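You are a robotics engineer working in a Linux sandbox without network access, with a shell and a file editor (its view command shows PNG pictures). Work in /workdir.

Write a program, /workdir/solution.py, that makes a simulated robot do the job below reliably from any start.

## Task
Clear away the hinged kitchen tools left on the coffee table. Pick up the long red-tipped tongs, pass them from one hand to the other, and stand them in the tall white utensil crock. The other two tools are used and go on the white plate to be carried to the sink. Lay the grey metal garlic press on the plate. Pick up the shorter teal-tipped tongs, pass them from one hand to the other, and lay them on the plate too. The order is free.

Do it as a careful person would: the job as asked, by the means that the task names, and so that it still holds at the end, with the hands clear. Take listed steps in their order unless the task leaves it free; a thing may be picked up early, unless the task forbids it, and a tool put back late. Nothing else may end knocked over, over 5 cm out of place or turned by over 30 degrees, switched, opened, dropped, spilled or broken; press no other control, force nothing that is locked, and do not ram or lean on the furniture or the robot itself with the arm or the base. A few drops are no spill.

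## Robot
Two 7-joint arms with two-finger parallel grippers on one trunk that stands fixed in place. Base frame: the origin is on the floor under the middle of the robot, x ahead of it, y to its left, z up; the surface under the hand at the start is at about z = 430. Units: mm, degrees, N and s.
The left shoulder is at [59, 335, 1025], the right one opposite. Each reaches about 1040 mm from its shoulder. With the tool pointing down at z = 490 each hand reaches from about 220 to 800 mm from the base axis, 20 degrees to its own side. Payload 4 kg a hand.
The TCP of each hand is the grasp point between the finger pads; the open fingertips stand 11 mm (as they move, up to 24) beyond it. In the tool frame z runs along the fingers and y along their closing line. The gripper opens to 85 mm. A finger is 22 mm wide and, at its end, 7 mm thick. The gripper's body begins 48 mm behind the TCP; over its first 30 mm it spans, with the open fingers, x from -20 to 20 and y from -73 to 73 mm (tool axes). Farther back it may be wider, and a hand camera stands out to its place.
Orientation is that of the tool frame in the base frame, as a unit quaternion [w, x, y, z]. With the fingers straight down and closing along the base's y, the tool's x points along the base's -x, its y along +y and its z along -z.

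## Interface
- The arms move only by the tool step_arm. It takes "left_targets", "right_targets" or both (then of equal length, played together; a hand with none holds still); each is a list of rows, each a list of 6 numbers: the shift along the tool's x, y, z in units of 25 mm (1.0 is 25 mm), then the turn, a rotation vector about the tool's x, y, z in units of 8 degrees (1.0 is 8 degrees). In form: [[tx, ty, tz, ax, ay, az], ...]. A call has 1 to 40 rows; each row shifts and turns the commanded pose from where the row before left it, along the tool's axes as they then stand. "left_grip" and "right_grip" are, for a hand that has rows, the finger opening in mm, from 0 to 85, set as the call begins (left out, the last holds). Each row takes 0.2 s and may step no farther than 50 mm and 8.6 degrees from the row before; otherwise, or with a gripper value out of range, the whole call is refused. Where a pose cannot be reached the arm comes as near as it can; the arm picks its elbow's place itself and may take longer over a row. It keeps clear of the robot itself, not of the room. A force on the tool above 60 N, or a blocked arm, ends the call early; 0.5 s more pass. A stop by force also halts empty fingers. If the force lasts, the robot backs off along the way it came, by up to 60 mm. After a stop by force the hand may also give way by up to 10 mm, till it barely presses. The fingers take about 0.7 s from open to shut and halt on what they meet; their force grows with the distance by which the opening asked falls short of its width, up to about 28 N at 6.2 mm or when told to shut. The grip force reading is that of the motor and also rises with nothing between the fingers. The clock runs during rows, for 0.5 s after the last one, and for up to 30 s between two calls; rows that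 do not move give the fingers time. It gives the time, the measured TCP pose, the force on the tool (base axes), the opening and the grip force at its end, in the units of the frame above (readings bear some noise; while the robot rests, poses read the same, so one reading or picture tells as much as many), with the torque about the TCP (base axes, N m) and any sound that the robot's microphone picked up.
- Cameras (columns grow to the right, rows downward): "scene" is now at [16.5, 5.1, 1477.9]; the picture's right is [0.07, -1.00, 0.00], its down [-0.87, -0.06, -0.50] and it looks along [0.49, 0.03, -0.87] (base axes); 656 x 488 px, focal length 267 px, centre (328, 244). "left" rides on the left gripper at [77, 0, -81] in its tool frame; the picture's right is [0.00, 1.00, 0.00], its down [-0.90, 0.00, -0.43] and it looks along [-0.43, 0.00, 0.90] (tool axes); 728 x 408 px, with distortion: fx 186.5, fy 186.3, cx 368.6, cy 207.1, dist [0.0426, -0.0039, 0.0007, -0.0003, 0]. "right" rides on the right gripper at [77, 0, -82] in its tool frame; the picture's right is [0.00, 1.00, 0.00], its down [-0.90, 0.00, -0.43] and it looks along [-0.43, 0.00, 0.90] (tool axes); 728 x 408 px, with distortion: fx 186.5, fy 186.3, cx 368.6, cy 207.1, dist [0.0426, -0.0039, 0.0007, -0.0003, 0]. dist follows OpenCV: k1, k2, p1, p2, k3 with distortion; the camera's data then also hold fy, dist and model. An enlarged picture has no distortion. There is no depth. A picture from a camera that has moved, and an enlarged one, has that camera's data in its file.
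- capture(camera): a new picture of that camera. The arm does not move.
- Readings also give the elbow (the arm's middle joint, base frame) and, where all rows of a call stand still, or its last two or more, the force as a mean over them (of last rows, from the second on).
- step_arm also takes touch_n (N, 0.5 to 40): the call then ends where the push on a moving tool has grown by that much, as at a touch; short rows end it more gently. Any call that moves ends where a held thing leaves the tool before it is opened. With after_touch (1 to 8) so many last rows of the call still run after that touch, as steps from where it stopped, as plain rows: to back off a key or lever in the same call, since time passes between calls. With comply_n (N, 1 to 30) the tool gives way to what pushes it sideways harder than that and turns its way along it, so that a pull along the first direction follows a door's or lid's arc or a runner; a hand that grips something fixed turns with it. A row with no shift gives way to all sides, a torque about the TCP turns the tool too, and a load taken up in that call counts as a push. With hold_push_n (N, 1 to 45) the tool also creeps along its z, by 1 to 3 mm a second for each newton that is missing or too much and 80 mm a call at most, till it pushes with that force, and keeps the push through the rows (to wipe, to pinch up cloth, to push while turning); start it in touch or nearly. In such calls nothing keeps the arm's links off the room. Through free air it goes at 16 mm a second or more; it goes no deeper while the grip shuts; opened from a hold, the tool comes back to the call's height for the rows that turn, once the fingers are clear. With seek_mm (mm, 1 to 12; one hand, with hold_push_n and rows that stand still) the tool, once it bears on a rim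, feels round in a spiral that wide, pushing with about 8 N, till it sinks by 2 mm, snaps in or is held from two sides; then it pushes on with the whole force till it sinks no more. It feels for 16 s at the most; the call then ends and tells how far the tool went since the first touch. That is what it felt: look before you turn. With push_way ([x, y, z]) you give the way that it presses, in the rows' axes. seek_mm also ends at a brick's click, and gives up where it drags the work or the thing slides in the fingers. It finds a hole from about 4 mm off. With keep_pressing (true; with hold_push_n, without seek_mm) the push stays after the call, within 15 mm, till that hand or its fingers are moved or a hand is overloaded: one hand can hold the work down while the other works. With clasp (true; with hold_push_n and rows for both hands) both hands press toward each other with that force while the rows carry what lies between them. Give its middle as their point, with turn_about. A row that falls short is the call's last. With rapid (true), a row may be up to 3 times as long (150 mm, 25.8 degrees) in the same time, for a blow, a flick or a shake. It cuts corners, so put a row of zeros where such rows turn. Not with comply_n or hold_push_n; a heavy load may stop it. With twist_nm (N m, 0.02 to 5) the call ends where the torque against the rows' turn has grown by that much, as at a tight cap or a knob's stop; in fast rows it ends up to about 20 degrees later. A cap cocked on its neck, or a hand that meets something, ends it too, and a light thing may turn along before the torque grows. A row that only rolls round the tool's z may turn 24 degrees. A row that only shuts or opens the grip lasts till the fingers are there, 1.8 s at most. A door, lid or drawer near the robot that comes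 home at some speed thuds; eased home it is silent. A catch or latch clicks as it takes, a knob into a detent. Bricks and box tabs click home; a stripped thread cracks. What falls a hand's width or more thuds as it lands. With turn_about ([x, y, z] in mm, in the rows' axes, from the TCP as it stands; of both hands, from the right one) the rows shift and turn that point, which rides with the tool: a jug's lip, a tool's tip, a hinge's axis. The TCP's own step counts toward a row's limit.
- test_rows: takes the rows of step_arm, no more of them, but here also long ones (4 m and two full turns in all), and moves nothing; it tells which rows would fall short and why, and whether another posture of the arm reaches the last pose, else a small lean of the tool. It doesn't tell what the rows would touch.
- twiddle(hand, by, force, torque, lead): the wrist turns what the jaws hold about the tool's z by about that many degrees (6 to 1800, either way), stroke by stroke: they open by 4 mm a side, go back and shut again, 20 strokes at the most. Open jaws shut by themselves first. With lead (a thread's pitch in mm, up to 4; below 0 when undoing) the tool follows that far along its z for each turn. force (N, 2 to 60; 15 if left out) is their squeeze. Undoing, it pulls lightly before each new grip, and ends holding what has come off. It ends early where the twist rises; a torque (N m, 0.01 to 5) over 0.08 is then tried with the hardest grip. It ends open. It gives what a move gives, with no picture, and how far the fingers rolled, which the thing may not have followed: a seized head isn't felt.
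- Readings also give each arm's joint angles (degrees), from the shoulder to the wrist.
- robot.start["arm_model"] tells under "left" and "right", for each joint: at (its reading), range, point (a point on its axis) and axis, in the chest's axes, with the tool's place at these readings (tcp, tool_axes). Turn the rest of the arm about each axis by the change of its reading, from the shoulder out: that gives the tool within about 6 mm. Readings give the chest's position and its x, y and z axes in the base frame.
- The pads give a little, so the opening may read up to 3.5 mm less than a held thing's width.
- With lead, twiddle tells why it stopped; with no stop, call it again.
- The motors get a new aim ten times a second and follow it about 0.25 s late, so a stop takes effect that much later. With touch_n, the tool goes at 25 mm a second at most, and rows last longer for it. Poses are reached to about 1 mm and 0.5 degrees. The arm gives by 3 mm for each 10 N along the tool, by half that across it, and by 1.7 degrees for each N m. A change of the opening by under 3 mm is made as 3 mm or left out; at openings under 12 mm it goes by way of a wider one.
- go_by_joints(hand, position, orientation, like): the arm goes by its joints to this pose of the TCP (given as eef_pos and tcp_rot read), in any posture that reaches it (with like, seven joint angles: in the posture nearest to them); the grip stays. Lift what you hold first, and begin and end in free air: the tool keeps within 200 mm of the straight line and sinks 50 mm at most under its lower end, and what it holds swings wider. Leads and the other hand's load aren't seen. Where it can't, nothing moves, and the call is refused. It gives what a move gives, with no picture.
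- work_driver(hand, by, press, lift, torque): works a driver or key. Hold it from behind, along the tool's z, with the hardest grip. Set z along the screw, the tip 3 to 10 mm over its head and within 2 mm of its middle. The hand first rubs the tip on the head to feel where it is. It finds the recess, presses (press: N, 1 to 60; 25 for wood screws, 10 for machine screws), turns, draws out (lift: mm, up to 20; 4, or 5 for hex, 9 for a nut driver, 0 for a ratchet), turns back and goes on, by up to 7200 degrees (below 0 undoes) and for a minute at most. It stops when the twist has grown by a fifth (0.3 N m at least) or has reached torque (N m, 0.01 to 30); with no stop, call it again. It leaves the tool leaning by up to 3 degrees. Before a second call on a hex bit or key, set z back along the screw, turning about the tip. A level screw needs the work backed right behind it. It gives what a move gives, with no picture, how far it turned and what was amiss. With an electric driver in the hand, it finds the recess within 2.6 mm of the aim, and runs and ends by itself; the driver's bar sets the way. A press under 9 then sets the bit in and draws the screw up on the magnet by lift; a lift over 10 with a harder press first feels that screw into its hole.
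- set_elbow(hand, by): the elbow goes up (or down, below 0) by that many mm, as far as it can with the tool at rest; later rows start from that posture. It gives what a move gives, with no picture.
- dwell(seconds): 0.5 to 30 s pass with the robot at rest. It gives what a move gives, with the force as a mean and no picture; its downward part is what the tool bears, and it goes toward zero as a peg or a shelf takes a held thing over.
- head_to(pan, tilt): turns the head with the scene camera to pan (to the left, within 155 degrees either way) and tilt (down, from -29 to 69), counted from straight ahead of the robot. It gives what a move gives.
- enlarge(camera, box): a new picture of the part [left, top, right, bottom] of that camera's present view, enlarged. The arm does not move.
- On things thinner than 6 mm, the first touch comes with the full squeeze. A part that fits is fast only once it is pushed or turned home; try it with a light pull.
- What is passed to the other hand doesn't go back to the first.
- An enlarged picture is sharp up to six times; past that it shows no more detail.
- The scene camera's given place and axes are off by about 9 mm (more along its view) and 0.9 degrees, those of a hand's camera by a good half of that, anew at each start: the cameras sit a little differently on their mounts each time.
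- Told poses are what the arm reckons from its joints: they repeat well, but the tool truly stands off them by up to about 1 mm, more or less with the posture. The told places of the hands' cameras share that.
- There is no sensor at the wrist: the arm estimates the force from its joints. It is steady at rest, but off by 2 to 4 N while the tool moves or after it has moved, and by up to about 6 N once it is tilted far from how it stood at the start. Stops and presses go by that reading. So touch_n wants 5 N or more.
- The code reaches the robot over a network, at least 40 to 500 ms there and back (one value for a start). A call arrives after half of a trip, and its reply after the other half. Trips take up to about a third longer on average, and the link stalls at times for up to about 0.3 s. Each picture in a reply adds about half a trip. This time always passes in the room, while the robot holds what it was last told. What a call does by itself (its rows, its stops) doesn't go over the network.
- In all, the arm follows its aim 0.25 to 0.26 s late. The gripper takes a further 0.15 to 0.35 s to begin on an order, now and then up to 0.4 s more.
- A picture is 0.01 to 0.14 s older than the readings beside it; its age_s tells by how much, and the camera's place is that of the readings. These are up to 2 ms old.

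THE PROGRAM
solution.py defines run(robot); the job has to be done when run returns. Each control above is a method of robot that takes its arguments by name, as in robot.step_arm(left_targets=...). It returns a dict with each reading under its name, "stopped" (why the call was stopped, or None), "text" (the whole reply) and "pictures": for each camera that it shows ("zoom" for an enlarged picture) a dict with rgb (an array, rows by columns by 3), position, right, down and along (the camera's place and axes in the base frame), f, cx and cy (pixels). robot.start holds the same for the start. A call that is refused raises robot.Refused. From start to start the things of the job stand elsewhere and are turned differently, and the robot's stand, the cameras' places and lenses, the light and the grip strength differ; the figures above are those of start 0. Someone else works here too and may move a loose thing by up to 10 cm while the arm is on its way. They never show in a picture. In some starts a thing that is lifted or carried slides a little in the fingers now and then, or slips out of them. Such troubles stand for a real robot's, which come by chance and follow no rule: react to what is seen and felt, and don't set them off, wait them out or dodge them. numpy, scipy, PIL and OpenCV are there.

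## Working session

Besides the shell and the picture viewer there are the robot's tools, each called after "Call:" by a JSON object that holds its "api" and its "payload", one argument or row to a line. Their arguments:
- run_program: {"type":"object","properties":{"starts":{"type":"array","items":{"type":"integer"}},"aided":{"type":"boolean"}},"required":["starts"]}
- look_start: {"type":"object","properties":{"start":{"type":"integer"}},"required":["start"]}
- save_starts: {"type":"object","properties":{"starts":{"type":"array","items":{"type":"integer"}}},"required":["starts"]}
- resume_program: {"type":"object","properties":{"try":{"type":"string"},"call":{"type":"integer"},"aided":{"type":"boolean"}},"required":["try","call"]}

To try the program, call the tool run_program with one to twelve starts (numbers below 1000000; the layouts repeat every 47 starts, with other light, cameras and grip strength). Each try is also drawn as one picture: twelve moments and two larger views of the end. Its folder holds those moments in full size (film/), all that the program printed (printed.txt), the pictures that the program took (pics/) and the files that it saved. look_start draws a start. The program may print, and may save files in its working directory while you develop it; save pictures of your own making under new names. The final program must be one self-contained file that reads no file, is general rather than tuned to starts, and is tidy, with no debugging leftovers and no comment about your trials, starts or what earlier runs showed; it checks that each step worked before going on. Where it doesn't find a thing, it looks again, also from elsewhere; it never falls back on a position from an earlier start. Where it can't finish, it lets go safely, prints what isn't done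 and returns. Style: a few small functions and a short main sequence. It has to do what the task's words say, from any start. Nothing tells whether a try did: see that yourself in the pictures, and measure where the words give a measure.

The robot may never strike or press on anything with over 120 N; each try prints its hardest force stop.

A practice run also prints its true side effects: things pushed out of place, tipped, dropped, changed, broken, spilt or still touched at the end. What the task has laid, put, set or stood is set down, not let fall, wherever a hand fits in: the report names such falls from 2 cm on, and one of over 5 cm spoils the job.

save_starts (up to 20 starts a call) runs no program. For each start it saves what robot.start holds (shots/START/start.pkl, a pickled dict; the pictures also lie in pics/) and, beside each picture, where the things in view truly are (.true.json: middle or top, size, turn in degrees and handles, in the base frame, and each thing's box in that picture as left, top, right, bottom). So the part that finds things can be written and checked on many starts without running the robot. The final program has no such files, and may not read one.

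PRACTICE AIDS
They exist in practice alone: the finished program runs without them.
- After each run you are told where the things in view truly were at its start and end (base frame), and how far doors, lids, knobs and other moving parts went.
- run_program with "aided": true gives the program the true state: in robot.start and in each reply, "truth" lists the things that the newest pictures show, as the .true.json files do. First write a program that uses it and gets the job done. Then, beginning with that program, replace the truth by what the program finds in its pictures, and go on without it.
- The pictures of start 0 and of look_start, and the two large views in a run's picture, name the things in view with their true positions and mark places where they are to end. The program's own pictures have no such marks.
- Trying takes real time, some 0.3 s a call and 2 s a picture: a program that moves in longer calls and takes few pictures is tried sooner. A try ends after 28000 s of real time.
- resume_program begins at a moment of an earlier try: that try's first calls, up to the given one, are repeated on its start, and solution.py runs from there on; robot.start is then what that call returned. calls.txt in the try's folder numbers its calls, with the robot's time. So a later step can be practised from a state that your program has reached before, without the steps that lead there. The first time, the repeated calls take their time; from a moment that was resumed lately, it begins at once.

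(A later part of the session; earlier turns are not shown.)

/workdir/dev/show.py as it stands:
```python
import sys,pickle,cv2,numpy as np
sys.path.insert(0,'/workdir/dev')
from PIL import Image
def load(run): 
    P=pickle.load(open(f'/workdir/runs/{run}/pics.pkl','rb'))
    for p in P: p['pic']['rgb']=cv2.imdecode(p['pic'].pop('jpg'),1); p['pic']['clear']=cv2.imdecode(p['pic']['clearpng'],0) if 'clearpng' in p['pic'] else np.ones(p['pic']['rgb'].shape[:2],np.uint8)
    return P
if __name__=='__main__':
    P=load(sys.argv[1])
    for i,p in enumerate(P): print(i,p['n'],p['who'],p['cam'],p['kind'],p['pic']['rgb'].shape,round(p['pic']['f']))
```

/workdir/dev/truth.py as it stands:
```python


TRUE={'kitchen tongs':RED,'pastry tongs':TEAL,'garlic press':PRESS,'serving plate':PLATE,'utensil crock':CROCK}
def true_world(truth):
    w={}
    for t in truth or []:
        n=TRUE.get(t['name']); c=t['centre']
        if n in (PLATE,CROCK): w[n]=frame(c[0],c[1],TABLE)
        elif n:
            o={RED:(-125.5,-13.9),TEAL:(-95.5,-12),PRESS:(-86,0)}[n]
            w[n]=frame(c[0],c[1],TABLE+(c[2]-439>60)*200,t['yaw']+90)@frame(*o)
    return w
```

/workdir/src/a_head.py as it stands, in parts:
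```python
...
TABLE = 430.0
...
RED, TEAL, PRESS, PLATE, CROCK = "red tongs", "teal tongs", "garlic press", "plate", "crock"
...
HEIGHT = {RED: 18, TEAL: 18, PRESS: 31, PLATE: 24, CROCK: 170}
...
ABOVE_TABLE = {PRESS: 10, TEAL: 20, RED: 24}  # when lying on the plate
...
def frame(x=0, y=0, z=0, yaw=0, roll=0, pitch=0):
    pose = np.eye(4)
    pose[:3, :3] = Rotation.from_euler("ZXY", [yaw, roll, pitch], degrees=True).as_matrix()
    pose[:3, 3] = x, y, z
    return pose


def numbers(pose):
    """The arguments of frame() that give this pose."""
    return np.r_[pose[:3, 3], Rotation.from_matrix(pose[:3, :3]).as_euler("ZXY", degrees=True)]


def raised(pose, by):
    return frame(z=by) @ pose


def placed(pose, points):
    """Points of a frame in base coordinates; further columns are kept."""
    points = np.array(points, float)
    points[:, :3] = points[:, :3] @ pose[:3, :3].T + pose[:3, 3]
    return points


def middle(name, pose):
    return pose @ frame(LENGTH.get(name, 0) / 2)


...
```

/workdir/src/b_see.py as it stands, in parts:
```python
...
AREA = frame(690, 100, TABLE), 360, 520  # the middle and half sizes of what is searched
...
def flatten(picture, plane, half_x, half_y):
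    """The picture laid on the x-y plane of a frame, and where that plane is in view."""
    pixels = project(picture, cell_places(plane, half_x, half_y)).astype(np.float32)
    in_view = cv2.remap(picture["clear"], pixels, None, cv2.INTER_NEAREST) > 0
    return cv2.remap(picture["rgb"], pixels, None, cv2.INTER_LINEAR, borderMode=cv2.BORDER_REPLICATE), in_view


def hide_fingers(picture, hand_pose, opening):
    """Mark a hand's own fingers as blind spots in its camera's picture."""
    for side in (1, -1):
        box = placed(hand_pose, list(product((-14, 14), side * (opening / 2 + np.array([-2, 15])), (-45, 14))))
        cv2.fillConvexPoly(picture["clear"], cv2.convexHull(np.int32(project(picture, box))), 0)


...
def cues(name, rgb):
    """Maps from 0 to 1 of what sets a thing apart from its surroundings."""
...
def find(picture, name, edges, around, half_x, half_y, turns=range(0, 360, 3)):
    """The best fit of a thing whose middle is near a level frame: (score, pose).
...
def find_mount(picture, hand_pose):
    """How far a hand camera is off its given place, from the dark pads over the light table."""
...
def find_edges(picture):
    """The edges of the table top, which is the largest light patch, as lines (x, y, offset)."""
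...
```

```bash
cd /workdir && cat dev/build.sh dev/wrap.py dev/hooks.py dev/drop.py; ls runs/021_start318 runs/021_start318/pics | head -80; head -c 3000 runs/021_start318/calls.txt
```

```text
cd /workdir; cat src/[a-e]_*.py dev/truth.py dev/hooks.py dev/wrap.py > solution.py


# ======== development wrapper
import sys, time, pickle, traceback
class Spy:
    def __init__(s,robot):
        s._r=robot; s.start=robot.start; s.Refused=robot.Refused; s.n=0; s.log=open('log.txt','w'); s.last=robot.start; s.pics=[]; s.seen={}; s.truth=None
    def __getattr__(s,name):
        def call(**k):
            t0=time.time(); who='<'.join(f.name for f in traceback.extract_stack()[-2:-7:-1] if f.name not in('step','run','job','<module>','call','_run_code','picture'))
            try: r=getattr(s._r,name)(**k)
            except s.Refused as e:
                s.log.write(f'REFUSED {name} {who} {e}\n'); s.log.flush(); raise
            s.n+=1
            h=k.get('hand') or ('left' if 'left_targets' in k else 'right')
            line=f'{s.n:3d} {name[:7]:7s} {who[:44]:44s}'
            if name=='test_rows':
                line+=' '+h[0]+' '+(r['text'][:200] if 'fall short' in r['text'] else 'ok')
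            elif 'clock' in r:
                s.last=r
                w,x,y,z=r[h+'_tcp_rot']; T=frame(*r[h+'_eef_pos']); T[:3,:3]=Rotation.from_quat([x,y,z,w]).as_matrix()
                f=lambda v:','.join('%.0f'%a for a in v)
                line+=f" t{r['clock']:.0f} {h[0]} n{len(k.get(h+'_targets',[]))} [{f(numbers(T@DOWN))}] F[{f(r[h+'_ft_force'])}] g{r[h+'_finger_gap']:.1f}/{r[h+'_gripper_force']:.0f} q[{f(r[h+'_joint angles'])}]"
                if r['stopped']: line+=' STOP '+str(r['stopped'])[:90]
                extra=[l for l in r['text'].split('\n') if not l.startswith(('clock','left_','right_','chest','head','left joints','right joints'))]
                if extra: line+=' | '+' | '.join(extra)[:260]
                for t in r.get('truth') or []:
                    if 'pivot' in t:
                        for g in('left','right'):
                            if r[g+'_gripper_force']>10 and np.linalg.norm(np.array(t['centre'])-r[g+'_eef_pos'])<140 and t['centre'][2]>460:
                                w,x,y,z=r[g+'_tcp_rot']; R=Rotation.from_quat([x,y,z,w]).as_matrix()
                                p=R.T@(np.array(t['pivot'])-r[g+'_eef_pos']); d=R.T@(np.array(t['centre'])-t['pivot'])
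                                line+=f" IN[{t['name'][:3]} {g[0]} {f(p)} a{np.degrees(np.arctan2(d[2],d[0])):.0f} o{t['now']:.0f}]"
            else:
                line+=' '+str(k)
                for c,p in (r.get('pictures') or {}).items():
                    p=dict(p); p['jpg']=cv2.imencode('.png',p.pop('rgb'))[1]
                    s.pics.append(dict(n=s.n,who=who,cam=k.get('camera'),kind=c,pic=p,truth=r.get('truth'),state={a:b for a,b in s.last.items() if a.startswith(('left_','right_','clock'))}))
            if r.get('truth'):
                s.truth=r['truth']
                for t in r['truth']:
                    if 'yaw' in t:
                        c=np.array(t['centre']); o=s.seen.get(t['name'])
                        if o is not None and np.abs(c-o).max()>3 and min(np.linalg.norm(c-s.last[g+'_eef_pos']) for g in('left','right') if s.last[g+'_gripper_force']>1.5 or True)>0 and not any(s.last[g+'_gripper_force']>1.5 and np.linalg.norm(c-s.last[g+'_eef_pos'])<140 for g in('left','right')):
                            line+=f" MOVED[{t['name']} {o.astype(int).tolist()}->{c.astype(int).tolist()} y{t['yaw']:.0f} t{t['tilt']}]"
                        s.seen[t['name']]=c
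            s.log.write(line+f' r{time.time()-t0:.0f}\n'); s.log.flush()
            return r
        return call
job=run
def run(robot):
    global SPY
    SPY=spy=Spy(robot); out=sys.stdout
    class Tee:
        buf=''
        def write(s,t):
            s.buf+=t
            while '\n' in s.buf:
                l,s.buf=s.buf.split('\n',1); spy.log.write('>>> '+l+'\n'); spy.log.flush()
                if not l.startswith('#'): out.write(l+'\n')
        def flush(s): pass
    sys.stdout=Tee()
    try: job(spy)
    except Exception:
        spy.log.write(traceback.format_exc()); spy.log.flush(); raise
    finally:
        sys.stdout=out; pickle.dump(spy.pics,open('pics.pkl','wb'))


def _err(n,T):
    w=true_world(SPY.truth)
    if n not in w or T is None: return '?'
    if w[n][2,3]>500 or T[2,3]>500: return 'up' if w[n][2,3]>500 and T[2,3]>500 else 'WRONG-HEIGHT'
    e=numbers(middle(n,T))-numbers(middle(n,w[n])); return '%.0f,%.0f'%(e[0],e[1])+(',%.0f'%wrap(e[3]) if n in LENGTH else '')
SC=[]
_match=match
def match(*a):
    r=_match(*a); SC.append(r[0])
    if SPY.pics: SPY.pics[-1].setdefault('match',[]).append((a[1],a[2].__name__,*a[3:],r))
    return r
_stock=take_stock
def take_stock(arms,camera):
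    SC.clear(); w=_stock(arms,camera)
    print('# STOCK',camera,' '.join('%.2f'%s for s in SC),'|',*[f'{n[:3]} {_err(n,w.get(n))}' for n in HEIGHT],'| tall',w['clutter'][w['clutter'][:,2]>500,:2].astype(int).tolist(),'flat',(w['clutter'][:,2]<500).sum()); return w
_again=look_again
def look_again(arms,name,picture):
    r=None
    try: r=_again(arms,name,picture); return r
    finally: print('# AGAIN',name[:3],'%.2f'%SC[-1],'moved',r and round(r),'err',_err(name,arms.world[name]))
_load=look_at_load
def look_at_load(arms,hand,picture):
    r=_load(arms,hand,picture); T=arms.load[hand][1]
    print('# LOAD %.2f slid %.0f hinge'%(SC[-1],r),placed(T,[(0,0,9)])[0].round(),'a%.0f'%np.degrees(np.arctan2(T[2,0],T[0,0]))); return r
_mount=find_mount
def find_mount(*a):
    r=_mount(*a); print('# MOUNT %.2f'%r[0],r[1].round(1)); return r
_pic=Arms.picture
def _picture(self,*a):
    p=_pic(self,*a); SPY.pics[-1]['raw']=SPY.pics[-1]['pic']['position']; SPY.pics[-1]['pic']['position']=p['position']; SPY.pics[-1]['pic']['clearpng']=cv2.imencode('.png',p['clear'])[1]; return p
Arms.picture=_picture


_lay=lay; DROPPED=set()
def lay(arms,hand,onto=None):
    tool,in_hand=arms.load[hand]
    if onto and tool not in DROPPED:
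        DROPPED.add(tool)
        rng=np.random.default_rng(int(abs(arms.robot.start['left_eef_pos'][0]*10))+len(DROPPED))
        on_tool=inv(in_hand); goal=best_spot(arms.world,tool,hand,on_tool,onto)[1]@on_tool
        d=np.array([590,50])-arms.world[PLATE][:2,3]; d=d/norm(d)*rng.choice([0,40,80,115,150])
        goal=frame(*d,45)@goal@frame(yaw=rng.uniform(-25,25))
        print('# DROP',tool,norm(d).round())
        arms.travel(hand,goal); arms.release(hand,60); arms.fallen.add(tool)
        raise Setback('test drop')
    return _lay(arms,hand,onto)
runs/021_start318:
calls.txt
film
film.png
pics
printed.txt
solution.py

runs/021_start318/pics:
000_left.json
000_left.png
000_right.json
000_right.png
000_scene.json
000_scene.png
010_left.json
010_left.png
018_right.json
018_right.png
022_scene.json
022_scene.png
023_zoom.json
023_zoom.png
024_scene.json
024_scene.png
025_zoom.json
025_zoom.png
029_right.json
029_right.png
032_right.json
032_right.png
036_right.json
036_right.png
039_right.json
039_right.png
043_scene.json
043_scene.png
044_zoom.json
044_zoom.png
045_scene.json
045_scene.png
046_zoom.json
046_zoom.png
050_right.json
050_right.png
053_right.json
053_right.png
056_right.json
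056_right.png
060_right.json
060_right.png
064_scene.json
064_scene.png
065_zoom.json
065_zoom.png
066_scene.json
066_scene.png
067_zoom.json
067_zoom.png
071_right.json
071_right.png
074_right.json
074_right.png
078_right.json
078_right.png
081_right.json
081_right.png
085_scene.json
085_scene.png
086_zoom.json
086_zoom.png
087_scene.json
087_scene.png
088_zoom.json
088_zoom.png
091_left.json
091_left.png
095_left.json
095_left.png
106_right.json
1 1.3 s head_to
2 1.5 s test_rows
3 7.7 s step_arm
4 8.0 s test_rows
5 14.1 s step_arm
6 14.4 s test_rows
7 19.0 s step_arm
8 19.2 s capture
9 19.7 s test_rows
10 24.2 s step_arm
11 24.5 s test_rows
12 29.7 s step_arm
13 29.9 s capture
14 30.4 s test_rows
15 35.5 s step_arm
16 35.8 s capture
17 36.2 s enlarge
18 40.0 s capture
19 40.4 s enlarge
20 41.6 s test_rows
21 46.5 s step_arm
22 46.8 s capture
23 47.3 s test_rows
24 49.3 s step_arm
25 49.5 s capture
26 50.0 s test_rows
27 51.7 s step_arm
28 52.0 s capture
29 52.5 s test_rows
30 54.2 s step_arm
31 54.5 s capture
32 54.9 s test_rows
33 60.0 s step_arm
34 60.3 s capture
35 60.7 s enlarge
36 65.1 s capture
37 65.5 s enlarge
38 66.7 s test_rows
39 71.5 s step_arm
40 71.7 s capture
41 72.2 s test_rows
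42 74.0 s step_arm
43 74.3 s capture
44 74.8 s test_rows
45 76.4 s step_arm
46 76.7 s capture
47 77.2 s test_rows
48 78.9 s step_arm
49 79.1 s capture
50 79.6 s test_rows
51 84.7 s step_arm
52 85.0 s capture
53 85.3 s enlarge
54 89.4 s capture
55 89.8 s enlarge
56 90.9 s test_rows
57 95.6 s step_arm
58 96.1 s capture
59 96.6 s test_rows
60 98.5 s step_arm
61 98.8 s capture
62 99.3 s test_rows
63 100.9 s step_arm
64 101.1 s capture
65 101.6 s test_rows
66 103.3 s step_arm
67 103.6 s capture
68 104.0 s test_rows
69 109.0 s step_arm
70 109.3 s capture
71 109.7 s enlarge
72 113.7 s capture
73 114.1 s enlarge
74 115.0 s test_rows
75 118.4 s step_arm
76 118.7 s capture
77 119.3 s test_rows
78 121.0 s step_arm
79 121.3 s capture
80 123.0 s step_arm
81 125.8 s step_arm
82 127.9 s step_arm
83 129.3 s step_arm
84 129.6 s test_rows
85 132.1 s step_arm
86 132.4 s test_rows
87 137.1 s step_arm
88 137.4 s capture
89 138.6 s step_arm
90 138.9 s test_rows
91 143.3 s step_arm
92 143.5 s test_rows
93 147.9 s step_arm
94 149.2 s step_arm
95 152.0 s step_arm
96 154.4 s step_arm
97 156.2 s step_arm
98 157.7 s step_arm
99 158.0 s test_rows
100 162.4 s step_arm
101 162.7 s test_rows
102 166.0 s step_arm
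103 166.3 s capture
104 166.7 s test_rows
105 168.5 s step_arm
106 171.2 s step_arm
107 172.8 s step_arm
108 174.3 s step_arm
109 174.6 s test_rows
110 178.2 s step_arm
111 179.1 s step_arm
112 182.0 s go_by_joints
113 182.2 s capture
114 182.6 s enlarge
115 186.4 s capture
116 186.8 s enlarge
117 187.7 s test_rows
118 192.0 s step_arm
119 192.3 s capture
120 192.9 s test_rows
121 194.7 s step_arm
122 194.9 s capture
123 195.5 s test_rows
124 197.3 s step_arm
125 197.6 s capture
126 199.3 s step_arm
127 202.0 s step_arm
128 204.8 s step_arm
129 206.2 s step_arm
130 206.4 s test_rows
131 211.6 s step_arm
132 211.9 s test_rows
133 216.9 s step_arm
134 217.1 s capture
135 218.3 s step_arm
136 218.6 s test_rows
137 223.0 s step_arm
138 223.2 s test_rows
139 227.8 s step_arm
140 229.0 s step_arm
141 231.6 s step_arm
142 233.3 s step_arm
143 235.1 s step_arm
144 236.8 s step_arm
145 237.1 s test_rows
146 241.3 s step_arm
147 241.5 s test_rows
148 247.7 s step_arm
149 247.9 s test_rows
150 251.9 s step_arm
151 252.2 s capture
15
```

```bash
cd /workdir && cat runs/021_start318/pics/032_right.json; echo; cat runs/021_start318/pics/023_zoom.json; echo; cat dev/common.py dev/base.py dev/lib.py dev/truth.py| head -150; ls runs | tr '\n' ' '
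```

```text
{"position": [616.3, -31.4, 583.8], "right": [-0.2591, -0.9659, -0.0031], "down": [-0.8721, 0.2325, 0.4304], "along": [-0.415, 0.1142, -0.9026], "f": 186.5, "cx": 368.6, "cy": 207.1, "fy": 186.3, "dist": [0.0426, -0.0039, 0.0007, -0.0003, 0], "model": "radial", "age_s": 0.025}
{"position": [20.6, 6.7, 1482.3], "right": [0.0868, -0.9962, 0.0], "down": [-0.8355, -0.0728, -0.5446], "along": [0.5425, 0.0472, -0.8387], "f": 637.9, "cx": 363.7, "cy": 219.8, "age_s": 0.016}
import json,glob,pickle,numpy as np,cv2
from PIL import Image
def truth(s):
    th={}
    for f in glob.glob(f'/workdir/shots/{s}/pics/*.true.json'):
        for t in json.load(open(f))['things']: th[t['name']]=t
    return th
def start(s): return pickle.load(open(f'/workdir/shots/{s}/start.pkl','rb'))
def project(p,P):
    d=P-p['position']; x=d@p['right']; y=d@p['down']; z=d@p['along']
    z=np.maximum(z,1e-3); x=x/z; y=y/z
    if 'dist' in p:
        k1,k2,p1,p2,k3=p['dist']; r=np.minimum(x*x+y*y,8); g=1+k1*r+k2*r*r+k3*r**3
        x,y=x*g+2*p1*x*y+p2*(r+2*x*x), y*g+p1*(r+2*y*y)+2*p2*x*y
    return np.stack([p['f']*x+p['cx'],p.get('fy',p['f'])*y+p['cy']],-1)
def ortho(p,z=439,res=2.0,x0=330,x1=1080,y0=-520,y1=680):
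    X,Y=np.meshgrid(np.arange(x1,x0,-res),np.arange(y1,y0,-res),indexing='ij')
    uv=project(p,np.stack([X,Y,np.full_like(X,z)],-1)).astype(np.float32)
    return cv2.remap(p['rgb'],uv[...,0],uv[...,1],cv2.INTER_CUBIC)
def loadpic(f):
    p=json.load(open(f+'.json'))
    p={k:(np.array(v) if isinstance(v,list) else v) for k,v in p.items()}
    p['rgb']=np.array(Image.open(f+'.png').convert('RGB')); return p
def plane(p,o,a,b,ra,rb,res,grid=20):
    A,Bb=np.meshgrid(np.arange(*ra,res),np.arange(*rb,res))
    uv=project(p,np.array(o)+A[...,None]*np.array(a)+Bb[...,None]*np.array(b)).astype(np.float32)
    im=cv2.remap(p['rgb'],uv[...,0],uv[...,1],cv2.INTER_CUBIC)
    if grid:
        for v in range(-400,400,grid):
            if ra[0]<v<ra[1]:
                x=int((v-ra[0])/res); im[::4,x]=(0,0,255); cv2.putText(im,str(v),(x-10,10),0,.35,(0,255,255),1)
            if rb[0]<v<rb[1]:
                y=int((v-rb[0])/res); im[y,::4]=(0,0,255); cv2.putText(im,str(v),(0,y),0,.35,(0,255,255),1)
    return im
def uvec(a): a=np.radians(a); return np.array([np.cos(a),np.sin(a),0])
import numpy as np, cv2, time, pickle
from scipy.spatial.transform import Rotation as Rot
from PIL import Image
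class B:
    def __init__(s,robot): s.r=robot; s.st=robot.start; s.n=0
    def pose(s,h):
        q=s.st[h+'_tcp_rot']; return np.array(s.st[h+'_eef_pos'],float),Rot.from_quat([*q[1:],q[0]]).as_matrix()
    def rows(s,h,p,R,step=35,turn=7.5,n=None):
        p0,R0=s.pose(h); rv=Rot.from_matrix(R0.T@R).as_rotvec()
        n=n or max(1,int(np.ceil(max(np.linalg.norm(p-p0)/step,np.degrees(np.linalg.norm(rv))/turn))))
        out=[];Rc=R0
        for i in range(n):
            out.append([*(Rc.T@(p-p0)/n/25),*(np.degrees(rv)/n/8)]); Rc=Rc@Rot.from_rotvec(rv/n).as_matrix()
        return [[float(v) for v in r] for r in out]
    def rep(s,h,tag,t0):
        st=s.st
        print(tag,h,'t',st['clock'],'pos',st[h+'_eef_pos'],'F',st[h+'_ft_force'],'M',st[h+'_moment'],'gap',st[h+'_finger_gap'],st[h+'_gripper_force'],'q',st[h+'_joint angles'],'stop',st['stopped'],'pics',list(st.get('pictures',{})),'real',round(time.time()-t0,1))
    def go(s,h,p,R,grip=None,step=35,**k):
        rows=s.rows(h,np.array(p,float),R,step)
        while rows:
            a={h+'_targets':rows[:40]}; rows=rows[40:]
            if grip is not None: a[h+'_grip']=grip
            t0=time.time(); s.st=s.r.step_arm(**a,**k); s.rep(h,'go %s'%np.round(p),t0)
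    def grip(s,h,g,n=1):
        t0=time.time(); s.st=s.r.step_arm(**{h+'_targets':[[0]*6]*n,h+'_grip':g}); s.rep(h,'grip %s'%g,t0)
    def joints(s,h,p,R,**k):
        q=Rot.from_matrix(R).as_quat(); t0=time.time()
        s.st=s.r.go_by_joints(hand=h,position=[float(v) for v in p],orientation=[float(q[3]),*map(float,q[:3])],**k); s.rep(h,'joints',t0)
def down(az,tilt=0):
    """tool x (camera side) toward azimuth az; tilt>0 leans the wrist away from the camera side"""
    a=np.radians(az); x=np.array([np.cos(a),np.sin(a),0]); z=np.array([0,0,-1.])
    R=np.stack([x,np.cross(z,x),z],1)
    return R@Rot.from_euler('y',tilt,degrees=True).as_matrix()
def proj(p,P):
    d=np.array(P,float)-p['position']; x=d@p['right']; y=d@p['down']; z=d@p['along']; x=x/z;y=y/z
    if 'dist' in p:
        k1,k2,p1,p2,k3=p['dist']; r=x*x+y*y; g=1+k1*r+k2*r*r
        x,y=x*g+2*p1*x*y+p2*(r+2*x*x), y*g+p1*(r+2*y*y)+2*p2*x*y
    return np.stack([p['f']*x+p['cx'],p.get('fy',p['f'])*y+p['cy']],-1)
SIDE={'left':1,'right':-1}
def ik(h,p,R,swivel=15):
    s=SIDE[h]; w=np.array(p,float)-309.5*R[:,2]-[60,332*s,1025]; d=np.linalg.norm(w); n=w/d
    a,b=420.7,314.4
    c=np.clip((a*a+d*d-b*b)/(2*a*d),-1,1)
    side=np.cross([0,0,1],n); side/=np.linalg.norm(side); up=np.cross(n,side)
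    sw=np.radians(swivel); o=np.cos(sw)*up+s*np.sin(sw)*side
    e=c*n+np.sqrt(1-c*c)*o; y=np.cross(o,n)
    U=np.stack([np.cross(y,e),y,e],1)
    q1,q2,q3=Rot.from_matrix(U).as_euler('ZYZ',degrees=True)
    q4=np.degrees(np.arccos(np.clip((d*d-a*a-b*b)/(2*a*b),-1,1)))
    F=U@Rot.from_euler('y',q4,degrees=True).as_matrix()
    q5,q6,q7=Rot.from_matrix(F.T@R@np.diag([-1,-1,1])).as_euler('ZYZ',degrees=True)
    return [float(round(v,1)) for v in(-s*q1,q2,s*q3,q4,s*q5,q6,s*q7)]
def lookat(eye,target,up=(0,0,1)):
    """tool pose whose camera sits at eye and looks at target, camera side up"""
    al=np.array(target,float)-eye; al/=np.linalg.norm(al)
    r=np.cross(al,up); r/=np.linalg.norm(r); dn=np.cross(al,r)
    C=np.array([[0,1,0],[-.903,0,-.43],[-.43,0,.903]]).T
    R=Rot.from_matrix(np.stack([r,dn,al],1)@C.T).as_matrix()
    return np.array(eye,float)-R@[77,0,-81.5],R
def zoom(robot,cam,P,w):
    pic=robot.capture(camera=cam)['pictures'][cam]; u,v=proj(pic,P); H,W=pic['rgb'].shape[:2]
    return robot.enlarge(camera=cam,box=[int(max(0,u-w)),int(max(0,v-w*H/W)),int(min(W,u+w)),int(min(H,v+w*H/W))])['pictures']['zoom']
def uvec(a): a=np.radians(a); return np.array([np.cos(a),np.sin(a),0])
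import sys,time,glob,os; sys.path.insert(0,'/workdir/dev')
from show import load
from PIL import Image
exec(''.join(open(f).read() for f in sorted(glob.glob('/workdir/src/[a-e]_*.py'))+['/workdir/dev/truth.py']))


TRUE={'kitchen tongs':RED,'pastry tongs':TEAL,'garlic press':PRESS,'serving plate':PLATE,'utensil crock':CROCK}
def true_world(truth):
    w={}
    for t in truth or []:
        n=TRUE.get(t['name']); c=t['centre']
        if n in (PLATE,CROCK): w[n]=frame(c[0],c[1],TABLE)
        elif n:
            o={RED:(-125.5,-13.9),TEAL:(-95.5,-12),PRESS:(-86,0)}[n]
            w[n]=frame(c[0],c[1],TABLE+(c[2]-439>60)*200,t['yaw']+90)@frame(*o)
    return w
002_start1 005_start2 006_start2 007_start2 008_start2 009_start2 010_start0 010_start14 010_start15 010_start21 010_start32 010_start35 010_start6 010_start7 011_start21 011_start25 011_start3 011_start32 012_start0 012_start1 012_start15 012_start21 012_start4 012_start5 012_start7 012_start8 013_start0 013_start10 013_start11 013_start12 013_start13 013_start15 013_start16 013_start17 013_start18 013_start5 013_start7 013_start9 014_start11 014_start13 014_start19 014_start20 014_start22 014_start23 014_start24 014_start26 014_start27 014_start28 014_start29 014_start7 015_start30 015_start31 015_start33 015_start34 015_start36 015_start37 015_start38 015_start39 015_start40 015_start41 015_start42 015_start43 016_start44 016_start45 016_start46 016_start49 016_start50 016_start53 016_start61 016_start62 016_start68 016_start72 016_start79 016_start82 017_start44 017_start47 017_start48 017_start51 017_start52 017_start55 017_start56 017_start57 017_start59 017_start63 017_start64 017_start65 018_start13 018_start19 018_start2 018_start22 018_start27 018_start3 018_start6 018_start7 019_start100 019_start104 019_start108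 019_start112 019_start116 019_start120 019_start124 019_start128 019_start132 019_start136 019_start140 019_start144 020_start201 020_start205 020_start209 020_start213 020_start217 020_start221 020_start225 020_start229 020_start233 020_start237 020_start241 020_start245 021_start302 021_start306 021_start310 021_start314 021_start318 021_start322 021_start326 021_start330 021_start334 021_start338 021_start342 021_start346 
```

```bash
cd /workdir && python3 - <<'E'
import cv2,numpy as np
d='runs/021_start318/pics/'
ims=[cv2.imread(d+f) for f in ['029_right.png','032_right.png','036_right.png','039_right.png']]
cv2.imwrite('dev/m.png',np.vstack([np.hstack(ims[:2]),np.hstack(ims[2:])]))
E
```

```text
(no output)
```

View /workdir/dev/m.png

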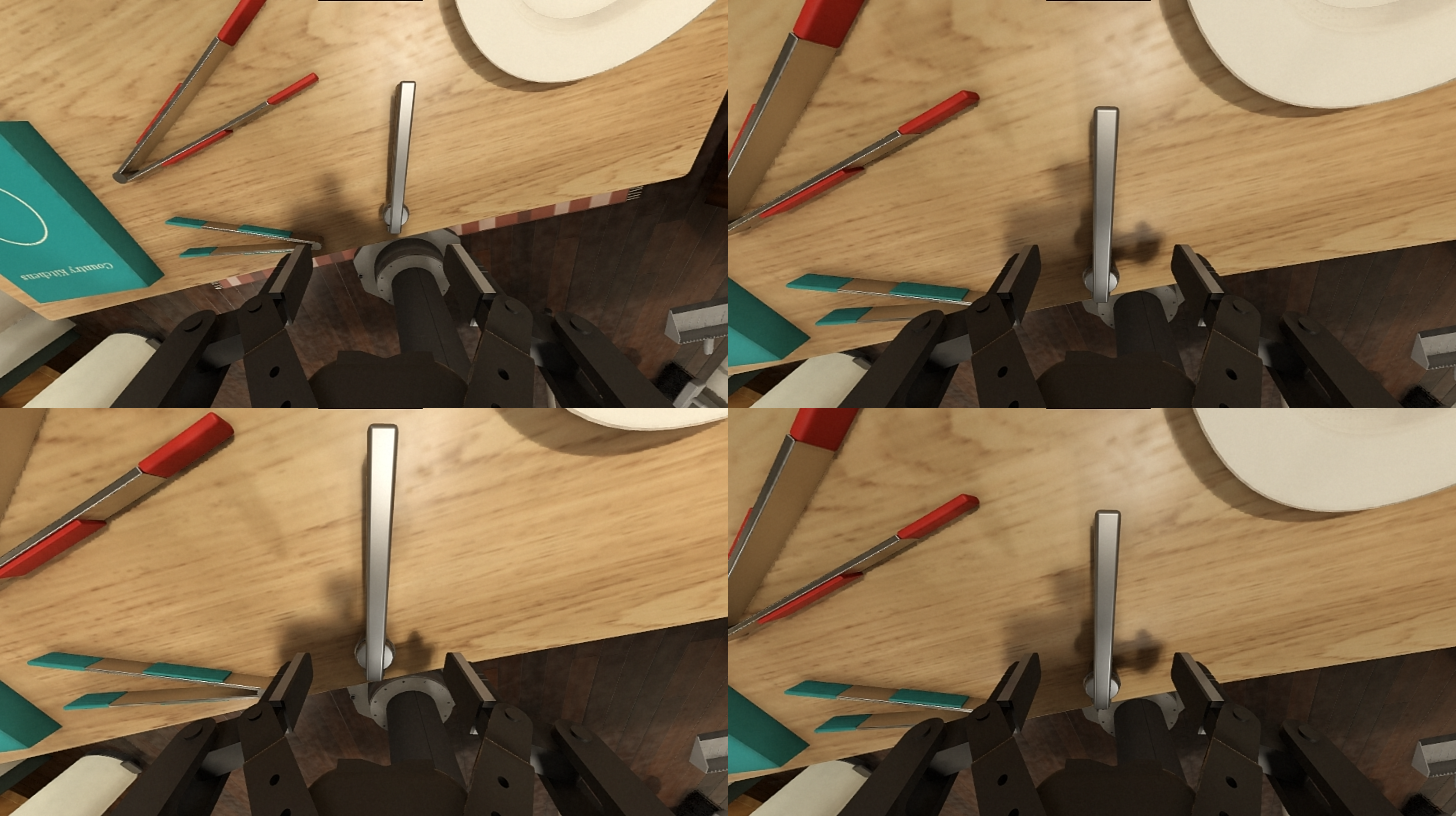

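```bash
cd /workdir && cat > dev/replay.py <<'E'
import sys,json,glob,os,re,numpy as np,cv2
from PIL import Image
SRC=os.environ.get('SRC','/workdir/src')
exec(''.join(open(f).read() for f in sorted(glob.glob(SRC+'/[a-e]_*.py'))))
def lp(f):
    p=json.load(open(f+'.json'))
    p={k:(np.array(v) if isinstance(v,list) else v) for k,v in p.items()}
    p['rgb']=np.array(Image.open(f+'.png').convert('RGB')); p['clear']=np.ones(p['rgb'].shape[:2],np.uint8); return p
def hand_of(p):
    C=np.array([[0,1,0],[-.903,0,-.43],[-.43,0,.903]]).T
    R=Rotation.from_matrix(np.stack([p['right'],p['down'],p['along']],1)@C.T).as_matrix()
    T=np.eye(4); T[:3,:3]=R; T[:3,3]=p['position']-R@[77,0,-81.5]; return T
def handpic(f,err,gap=85):
    p=lp(f); T=hand_of(p); p['position']=p['position']+T[:3,:3]@err; hide_fingers(p,T,gap); return p
def mount(f):
    p=handpic(f,np.zeros(3)); return find_mount(p,hand_of(p))
E
cat > dev/t.py <<'E'
exec(open('/workdir/dev/replay.py').read())
d='/workdir/runs/021_start318/pics/'
s,err=mount(d+'018_right'); print(s,err)
t=lp(d+'023_zoom'); edges=find_edges(t); print(edges)
sc,pose=find(t,PRESS,edges,*AREA); print(sc,numbers(middle(PRESS,pose)))
true=frame(542,-11,TABLE,-16)
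tiles=[]
for f in ['029','032','036','039']:
    p=handpic(d+f+'_right',err)
    sc,pose=find(p,PRESS,edges,middle(PRESS,pose),140,140,range(-44,45,2)); print(f,sc,numbers(middle(PRESS,pose)).round())
    pl=raised(true,25)
    rgb,v=flatten(p,pl,200,110); c=cues(PRESS,rgb)[0]*v
    im=np.vstack([rgb[...,::-1],np.dstack([np.uint8(c*255)]*3)]); im=cv2.resize(im,None,fx=2,fy=2)
    e=placed(inv(true)@pose,[(0,0,0),(172,0,0)])[:,:2]+[200,110]
    cv2.line(im,tuple(np.int32(e[0]+[0,222])),tuple(np.int32(e[1]+[0,222])),(0,0,255),1)
    tiles.append(im)
cv2.imwrite('/workdir/dev/m.png',np.hstack(tiles))
E
python3 dev/t.py
```

```text
0.9722305 [ 4.6 -6.  -5.4]
[[-9.99992880e-01 -3.77354939e-03  4.33076195e+02]
 [ 3.77358619e-03 -9.99992880e-01 -3.14231764e+02]
 [-3.77358619e-03  9.99992880e-01 -6.17708771e+02]
 [ 9.99992880e-01  3.77354939e-03 -1.05083783e+03]]
0.8265559673309326 [546.  20. 430. -15.   0.   0.]
029 0.8398179411888123 [545. -13. 430. -15.   0.   0.]
032 0.805893063545227 [507.  -1. 430. -15.   0.   0.]
036 0.7444157004356384 [542. -10. 430. -15.   0.   0.]
039 0.8020370602607727 [507.  -1. 430. -15.   0.   0.]
```

View /workdir/dev/m.png

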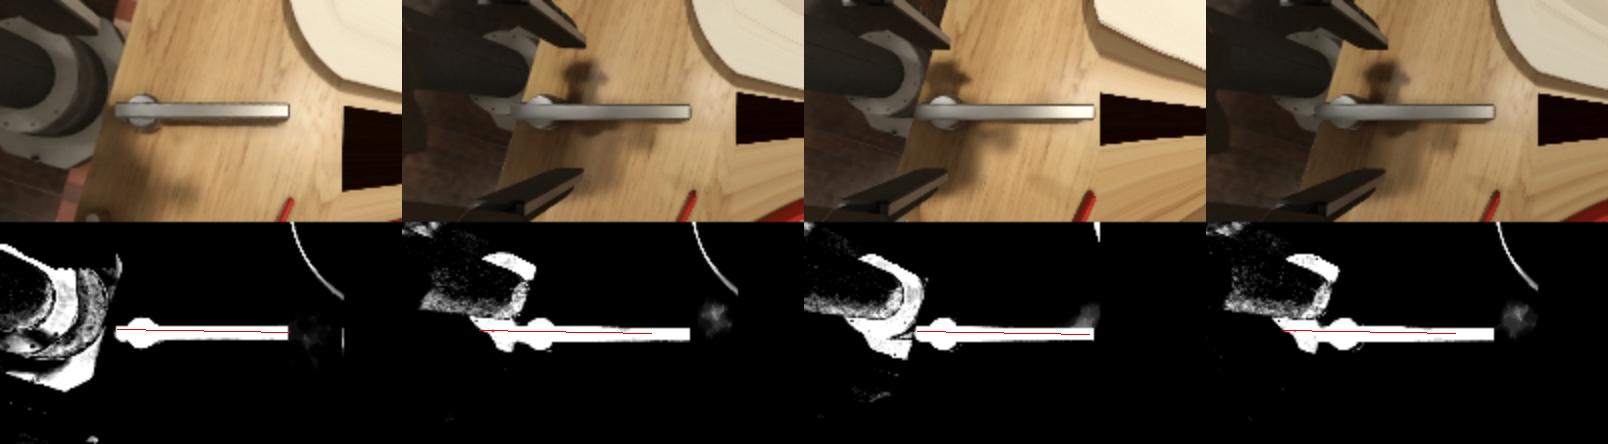

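```bash
cd /workdir && ls runs/021_start318/pics | grep zoom.png | tr '\n' ' '; echo; ls runs/021_start342/pics | grep png | tr '\n' ' '; echo; sed -n 15,100p runs/021_start342/calls.txt | tr '\n' ';'; ls runs/021_start342/film; ls runs/021_start306/pics | grep png | tr '\n' ' '
```

```text
023_zoom.png 025_zoom.png 044_zoom.png 046_zoom.png 065_zoom.png 067_zoom.png 086_zoom.png 088_zoom.png 136_zoom.png 138_zoom.png 179_zoom.png 193_zoom.png 195_zoom.png 197_zoom.png 
000_left.png 000_right.png 000_scene.png 010_left.png 017_right.png 021_scene.png 022_zoom.png 023_scene.png 024_zoom.png 028_right.png 031_right.png 034_right.png 048_scene.png 049_zoom.png 050_scene.png 051_zoom.png 055_right.png 058_right.png 069_scene.png 070_zoom.png 071_scene.png 072_zoom.png 076_right.png 079_right.png 087_right.png 091_right.png 094_right.png 098_right.png 105_scene.png 106_zoom.png 107_scene.png 108_zoom.png 112_left.png 115_left.png 126_right.png 146_right.png 155_scene.png 156_zoom.png 157_scene.png 158_zoom.png 161_left.png 164_left.png 175_right.png 194_left.png 195_zoom.png 207_scene.png 208_zoom.png 209_scene.png 210_zoom.png 211_scene.png 212_zoom.png 
15 34.5 s step_arm;16 34.7 s capture;17 35.0 s enlarge;18 38.9 s capture;19 39.1 s enlarge;20 40.1 s test_rows;21 44.8 s step_arm;22 45.0 s capture;23 45.4 s test_rows;24 47.4 s step_arm;25 47.6 s capture;26 48.0 s test_rows;27 49.6 s step_arm;28 49.8 s capture;29 51.2 s step_arm;30 53.7 s step_arm;31 55.2 s step_arm;32 56.5 s step_arm;33 56.7 s test_rows;34 58.4 s step_arm;35 59.9 s step_arm;36 61.4 s step_arm;37 61.6 s test_rows;38 65.7 s step_arm;39 65.9 s capture;40 66.2 s enlarge;41 70.0 s capture;42 70.3 s enlarge;43 71.1 s test_rows;44 76.3 s step_arm;45 76.5 s capture;46 76.8 s test_rows;47 78.5 s step_arm;48 78.7 s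 capture;49 80.6 s step_arm;50 83.0 s step_arm;51 84.5 s step_arm;52 86.1 s step_arm;53 87.8 s step_arm;54 89.3 s step_arm;55 89.5 s test_rows;56 94.0 s step_arm;57 94.2 s capture;58 94.4 s enlarge;59 97.8 s capture;60 98.1 s enlarge;61 99.0 s test_rows;62 104.0 s step_arm;63 104.2 s capture;64 104.6 s test_rows;65 106.3 s step_arm;66 106.5 s capture;67 108.4 s step_arm;68 110.6 s step_arm;69 112.1 s step_arm;70 113.9 s step_arm;71 114.1 s test_rows;72 116.3 s step_arm;73 116.5 s capture;74 116.8 s test_rows;75 118.5 s step_arm;76 118.7 s capture;77 119.0 s test_rows;78 120.5 s step_arm;79 120.7 s capture;80 121.0 s test_rows;81 122.6 s step_arm;82 122.8 s capture;83 125.6 s step_arm;84 127.1 s step_arm;85 129.3 s step_arm;86 129.5 s test_rows;87 134.4 s step_arm;88 134.6 s capture;89 134.8 s enlarge;90 138.9 s capture;91 139.2 s enlarge;92 140.2 s test_rows;93 146.2 s step_arm;94 146.4 s capture;95 146.9 s test_rows;96 148.6 s step_arm;97 148.8 s capture;98 150.3 s step_arm;99 152.8 s step_arm;100 155.9 s step_arm;00_0s.png
01_29s.png
02_45s.png
03_66s.png
04_89s.png
05_111s.png
06_129s.png
07_156s.png
08_199s.png
09_231s.png
10_301s.png
11_319s.png
000_left.png 000_right.png 000_scene.png 011_left.png 018_right.png 022_scene.png 023_zoom.png 024_scene.png 025_zoom.png 029_right.png 032_right.png 047_scene.png 048_zoom.png 049_scene.png 050_zoom.png 054_right.png 057_right.png 061_right.png 064_right.png 068_scene.png 069_zoom.png 070_scene.png 071_zoom.png 075_right.png 078_right.png 081_right.png 085_right.png 089_scene.png 090_zoom.png 091_scene.png 092_zoom.png 095_left.png 099_left.png 110_right.png 127_right.png 137_scene.png 138_zoom.png 139_scene.png 140_zoom.png 143_left.png 146_left.png 157_right.png 177_left.png 178_zoom.png 191_scene.png 192_zoom.png 193_scene.png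 194_zoom.png 195_scene.png 196_zoom.png 199_left.png 202_left.png 205_left.png 208_left.png 212_scene.png 213_zoom.png 214_scene.png 215_zoom.png 216_scene.png 217_zoom.png 220_right.png 223_right.png 226_right.png 234_right.png 243_scene.png 244_zoom.png 245_scene.png 246_zoom.png 247_scene.png 248_zoom.png 
```

```bash
cd /workdir && python3 - <<'E'
import cv2,numpy as np
d='runs/021_start342/pics/'
fs=['034_right','051_zoom','055_right','058_right','072_zoom','076_right','079_right','087_right','091_right','094_right','098_right','108_zoom']
ims=[]
for f in fs:
    im=cv2.imread(d+f+'.png'); s=min(546/im.shape[1],306/im.shape[0]); im=cv2.resize(im,None,fx=s,fy=s,interpolation=cv2.INTER_AREA)
    c=np.zeros((306,546,3),np.uint8); c[:im.shape[0],:im.shape[1]]=im[:306,:546]; cv2.putText(c,f,(5,18),0,.6,(0,255,255),2); ims.append(c)
cv2.imwrite('dev/m.png',np.vstack([np.hstack(ims[i:i+3]) for i in range(0,12,3)]))
E
```

```text
(no output)
```

View /workdir/dev/m.png

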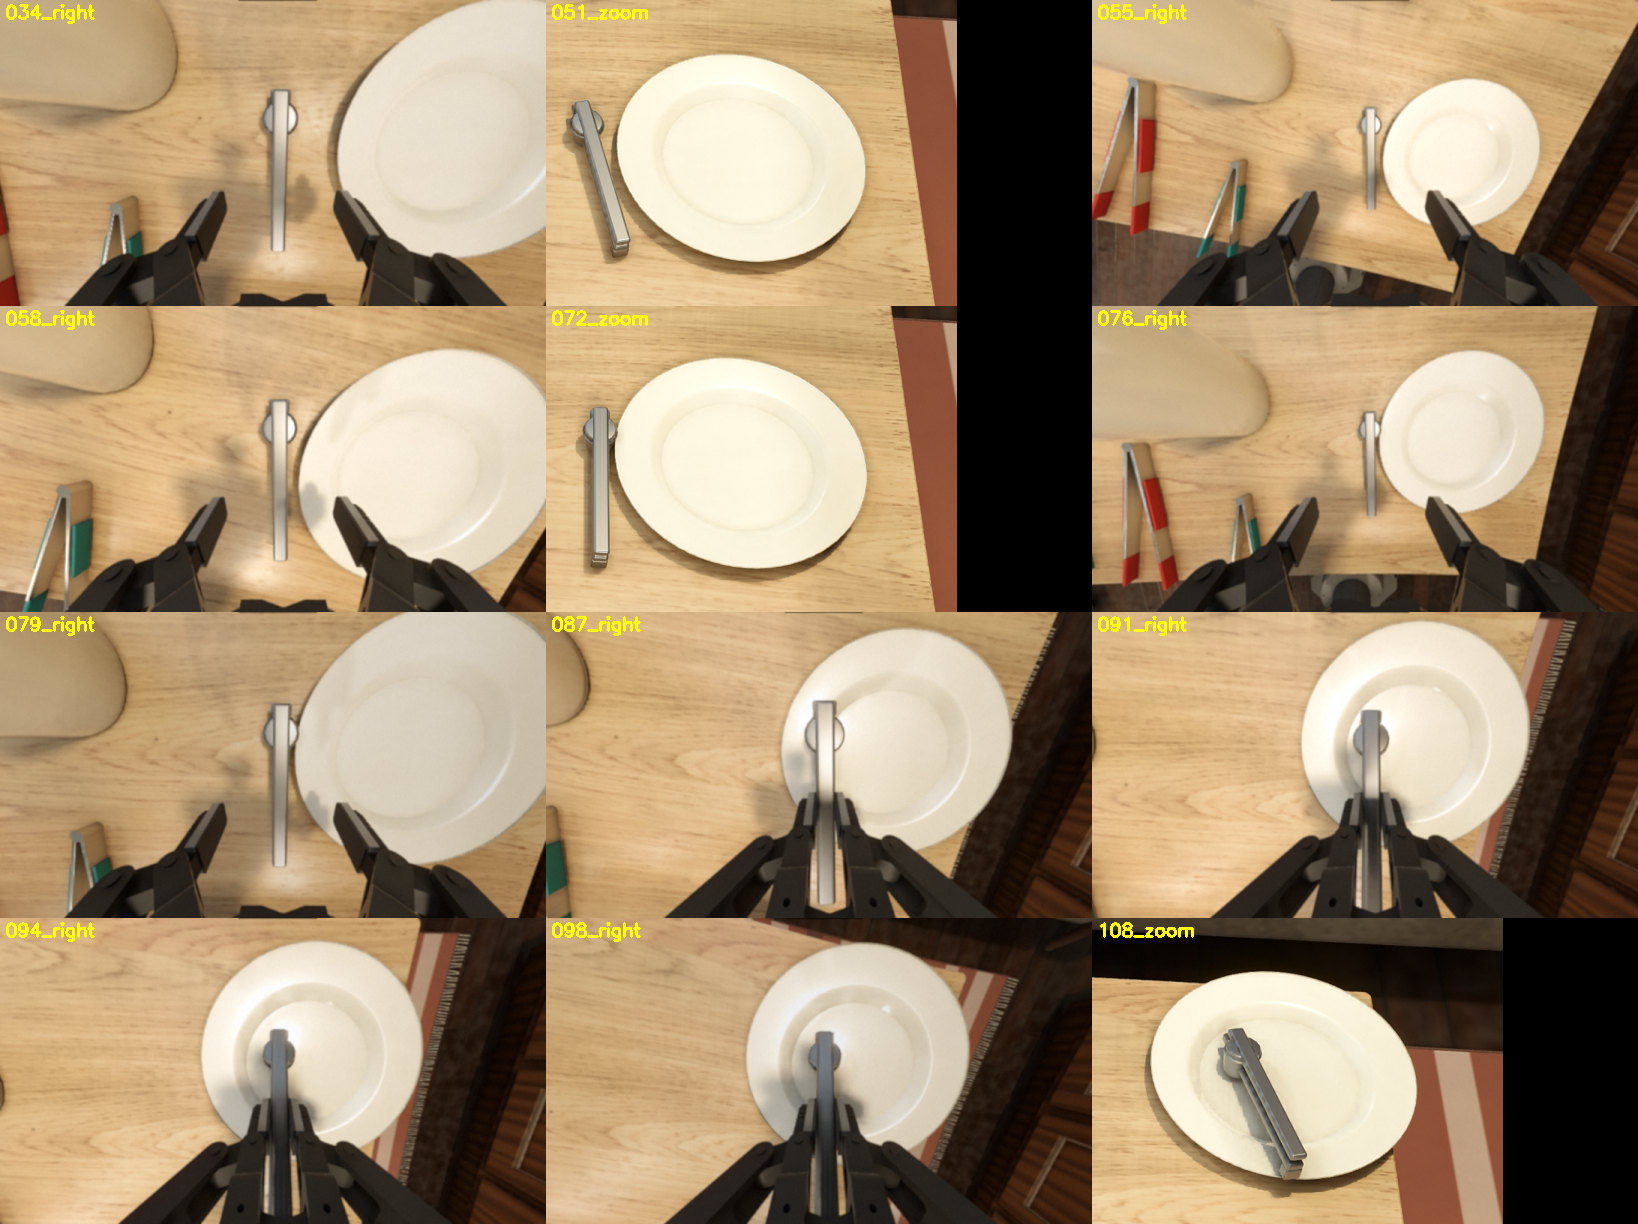

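```bash
cd /workdir && cat > dev/tl.py <<'E'
import cv2,numpy as np,sys
d='/workdir/runs/%s/pics/'%sys.argv[1]; fs=sys.argv[2:]
ims=[]
for f in fs:
    im=cv2.imread(d+f+'.png'); s=min(480/im.shape[1],270/im.shape[0]); im=cv2.resize(im,None,fx=s,fy=s,interpolation=cv2.INTER_AREA)
    c=np.zeros((270,480,3),np.uint8); c[:im.shape[0],:im.shape[1]]=im[:270,:480]; cv2.putText(c,f,(5,18),0,.6,(0,255,255),2); ims.append(c)
while len(ims)%3: ims.append(ims[0]*0)
cv2.imwrite('/workdir/dev/m.png',np.vstack([np.hstack(ims[i:i+3]) for i in range(0,len(ims),3)]))
E
python3 dev/tl.py 021_start306 050_zoom 054_right 057_right 061_right 140_zoom 194_zoom 199_left 202_left 205_left 220_right 226_right 246_zoom
cat > dev/t.py <<'E'
exec(open('/workdir/dev/replay.py').read())
d='/workdir/runs/021_start318/pics/'
for a,b in (('136','138'),('193','195')):
    t=lp(d+a+'_zoom'); edges=find_edges(t)
    fits={n:find(t,n,edges,*AREA) for n in HEIGHT}
    print({n:(round(s,2),numbers(middle(n,p))[[0,1,3]].round().tolist()) for n,(s,p) in fits.items()})
    c=lp(d+b+'_zoom')
    for tool in (PRESS,TEAL):
        s,p=find(c,tool,edges,raised(fits[PLATE][1],ABOVE_TABLE[tool]),66,66); print(tool,round(s,2),numbers(middle(tool,p)).round())
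E
python3 dev/t.py
```

```text
{'red tongs': (0.89, [648.0, 218.0, -72.0]), 'teal tongs': (0.66, [730.0, -194.0, 9.0]), 'garlic press': (0.83, [544.0, 20.0, -15.0]), 'plate': (0.73, [702.0, -166.0, -0.0]), 'crock': (0.56, [860.0, 126.0, -0.0])}
garlic press 0.6 [ 698. -174.  440.   21.    0.    0.]
teal tongs 0.65 [ 714. -190.  450.    9.    0.    0.]
{'red tongs': (0.26, [752.0, -190.0, 9.0]), 'teal tongs': (0.66, [730.0, -194.0, 9.0]), 'garlic press': (0.83, [546.0, 20.0, -15.0]), 'plate': (0.73, [702.0, -166.0, -0.0]), 'crock': (0.53, [860.0, 126.0, -0.0])}
garlic press 0.6 [ 698. -174.  440.   21.    0.    0.]
teal tongs 0.65 [ 716. -190.  450.    9.    0.    0.]
```

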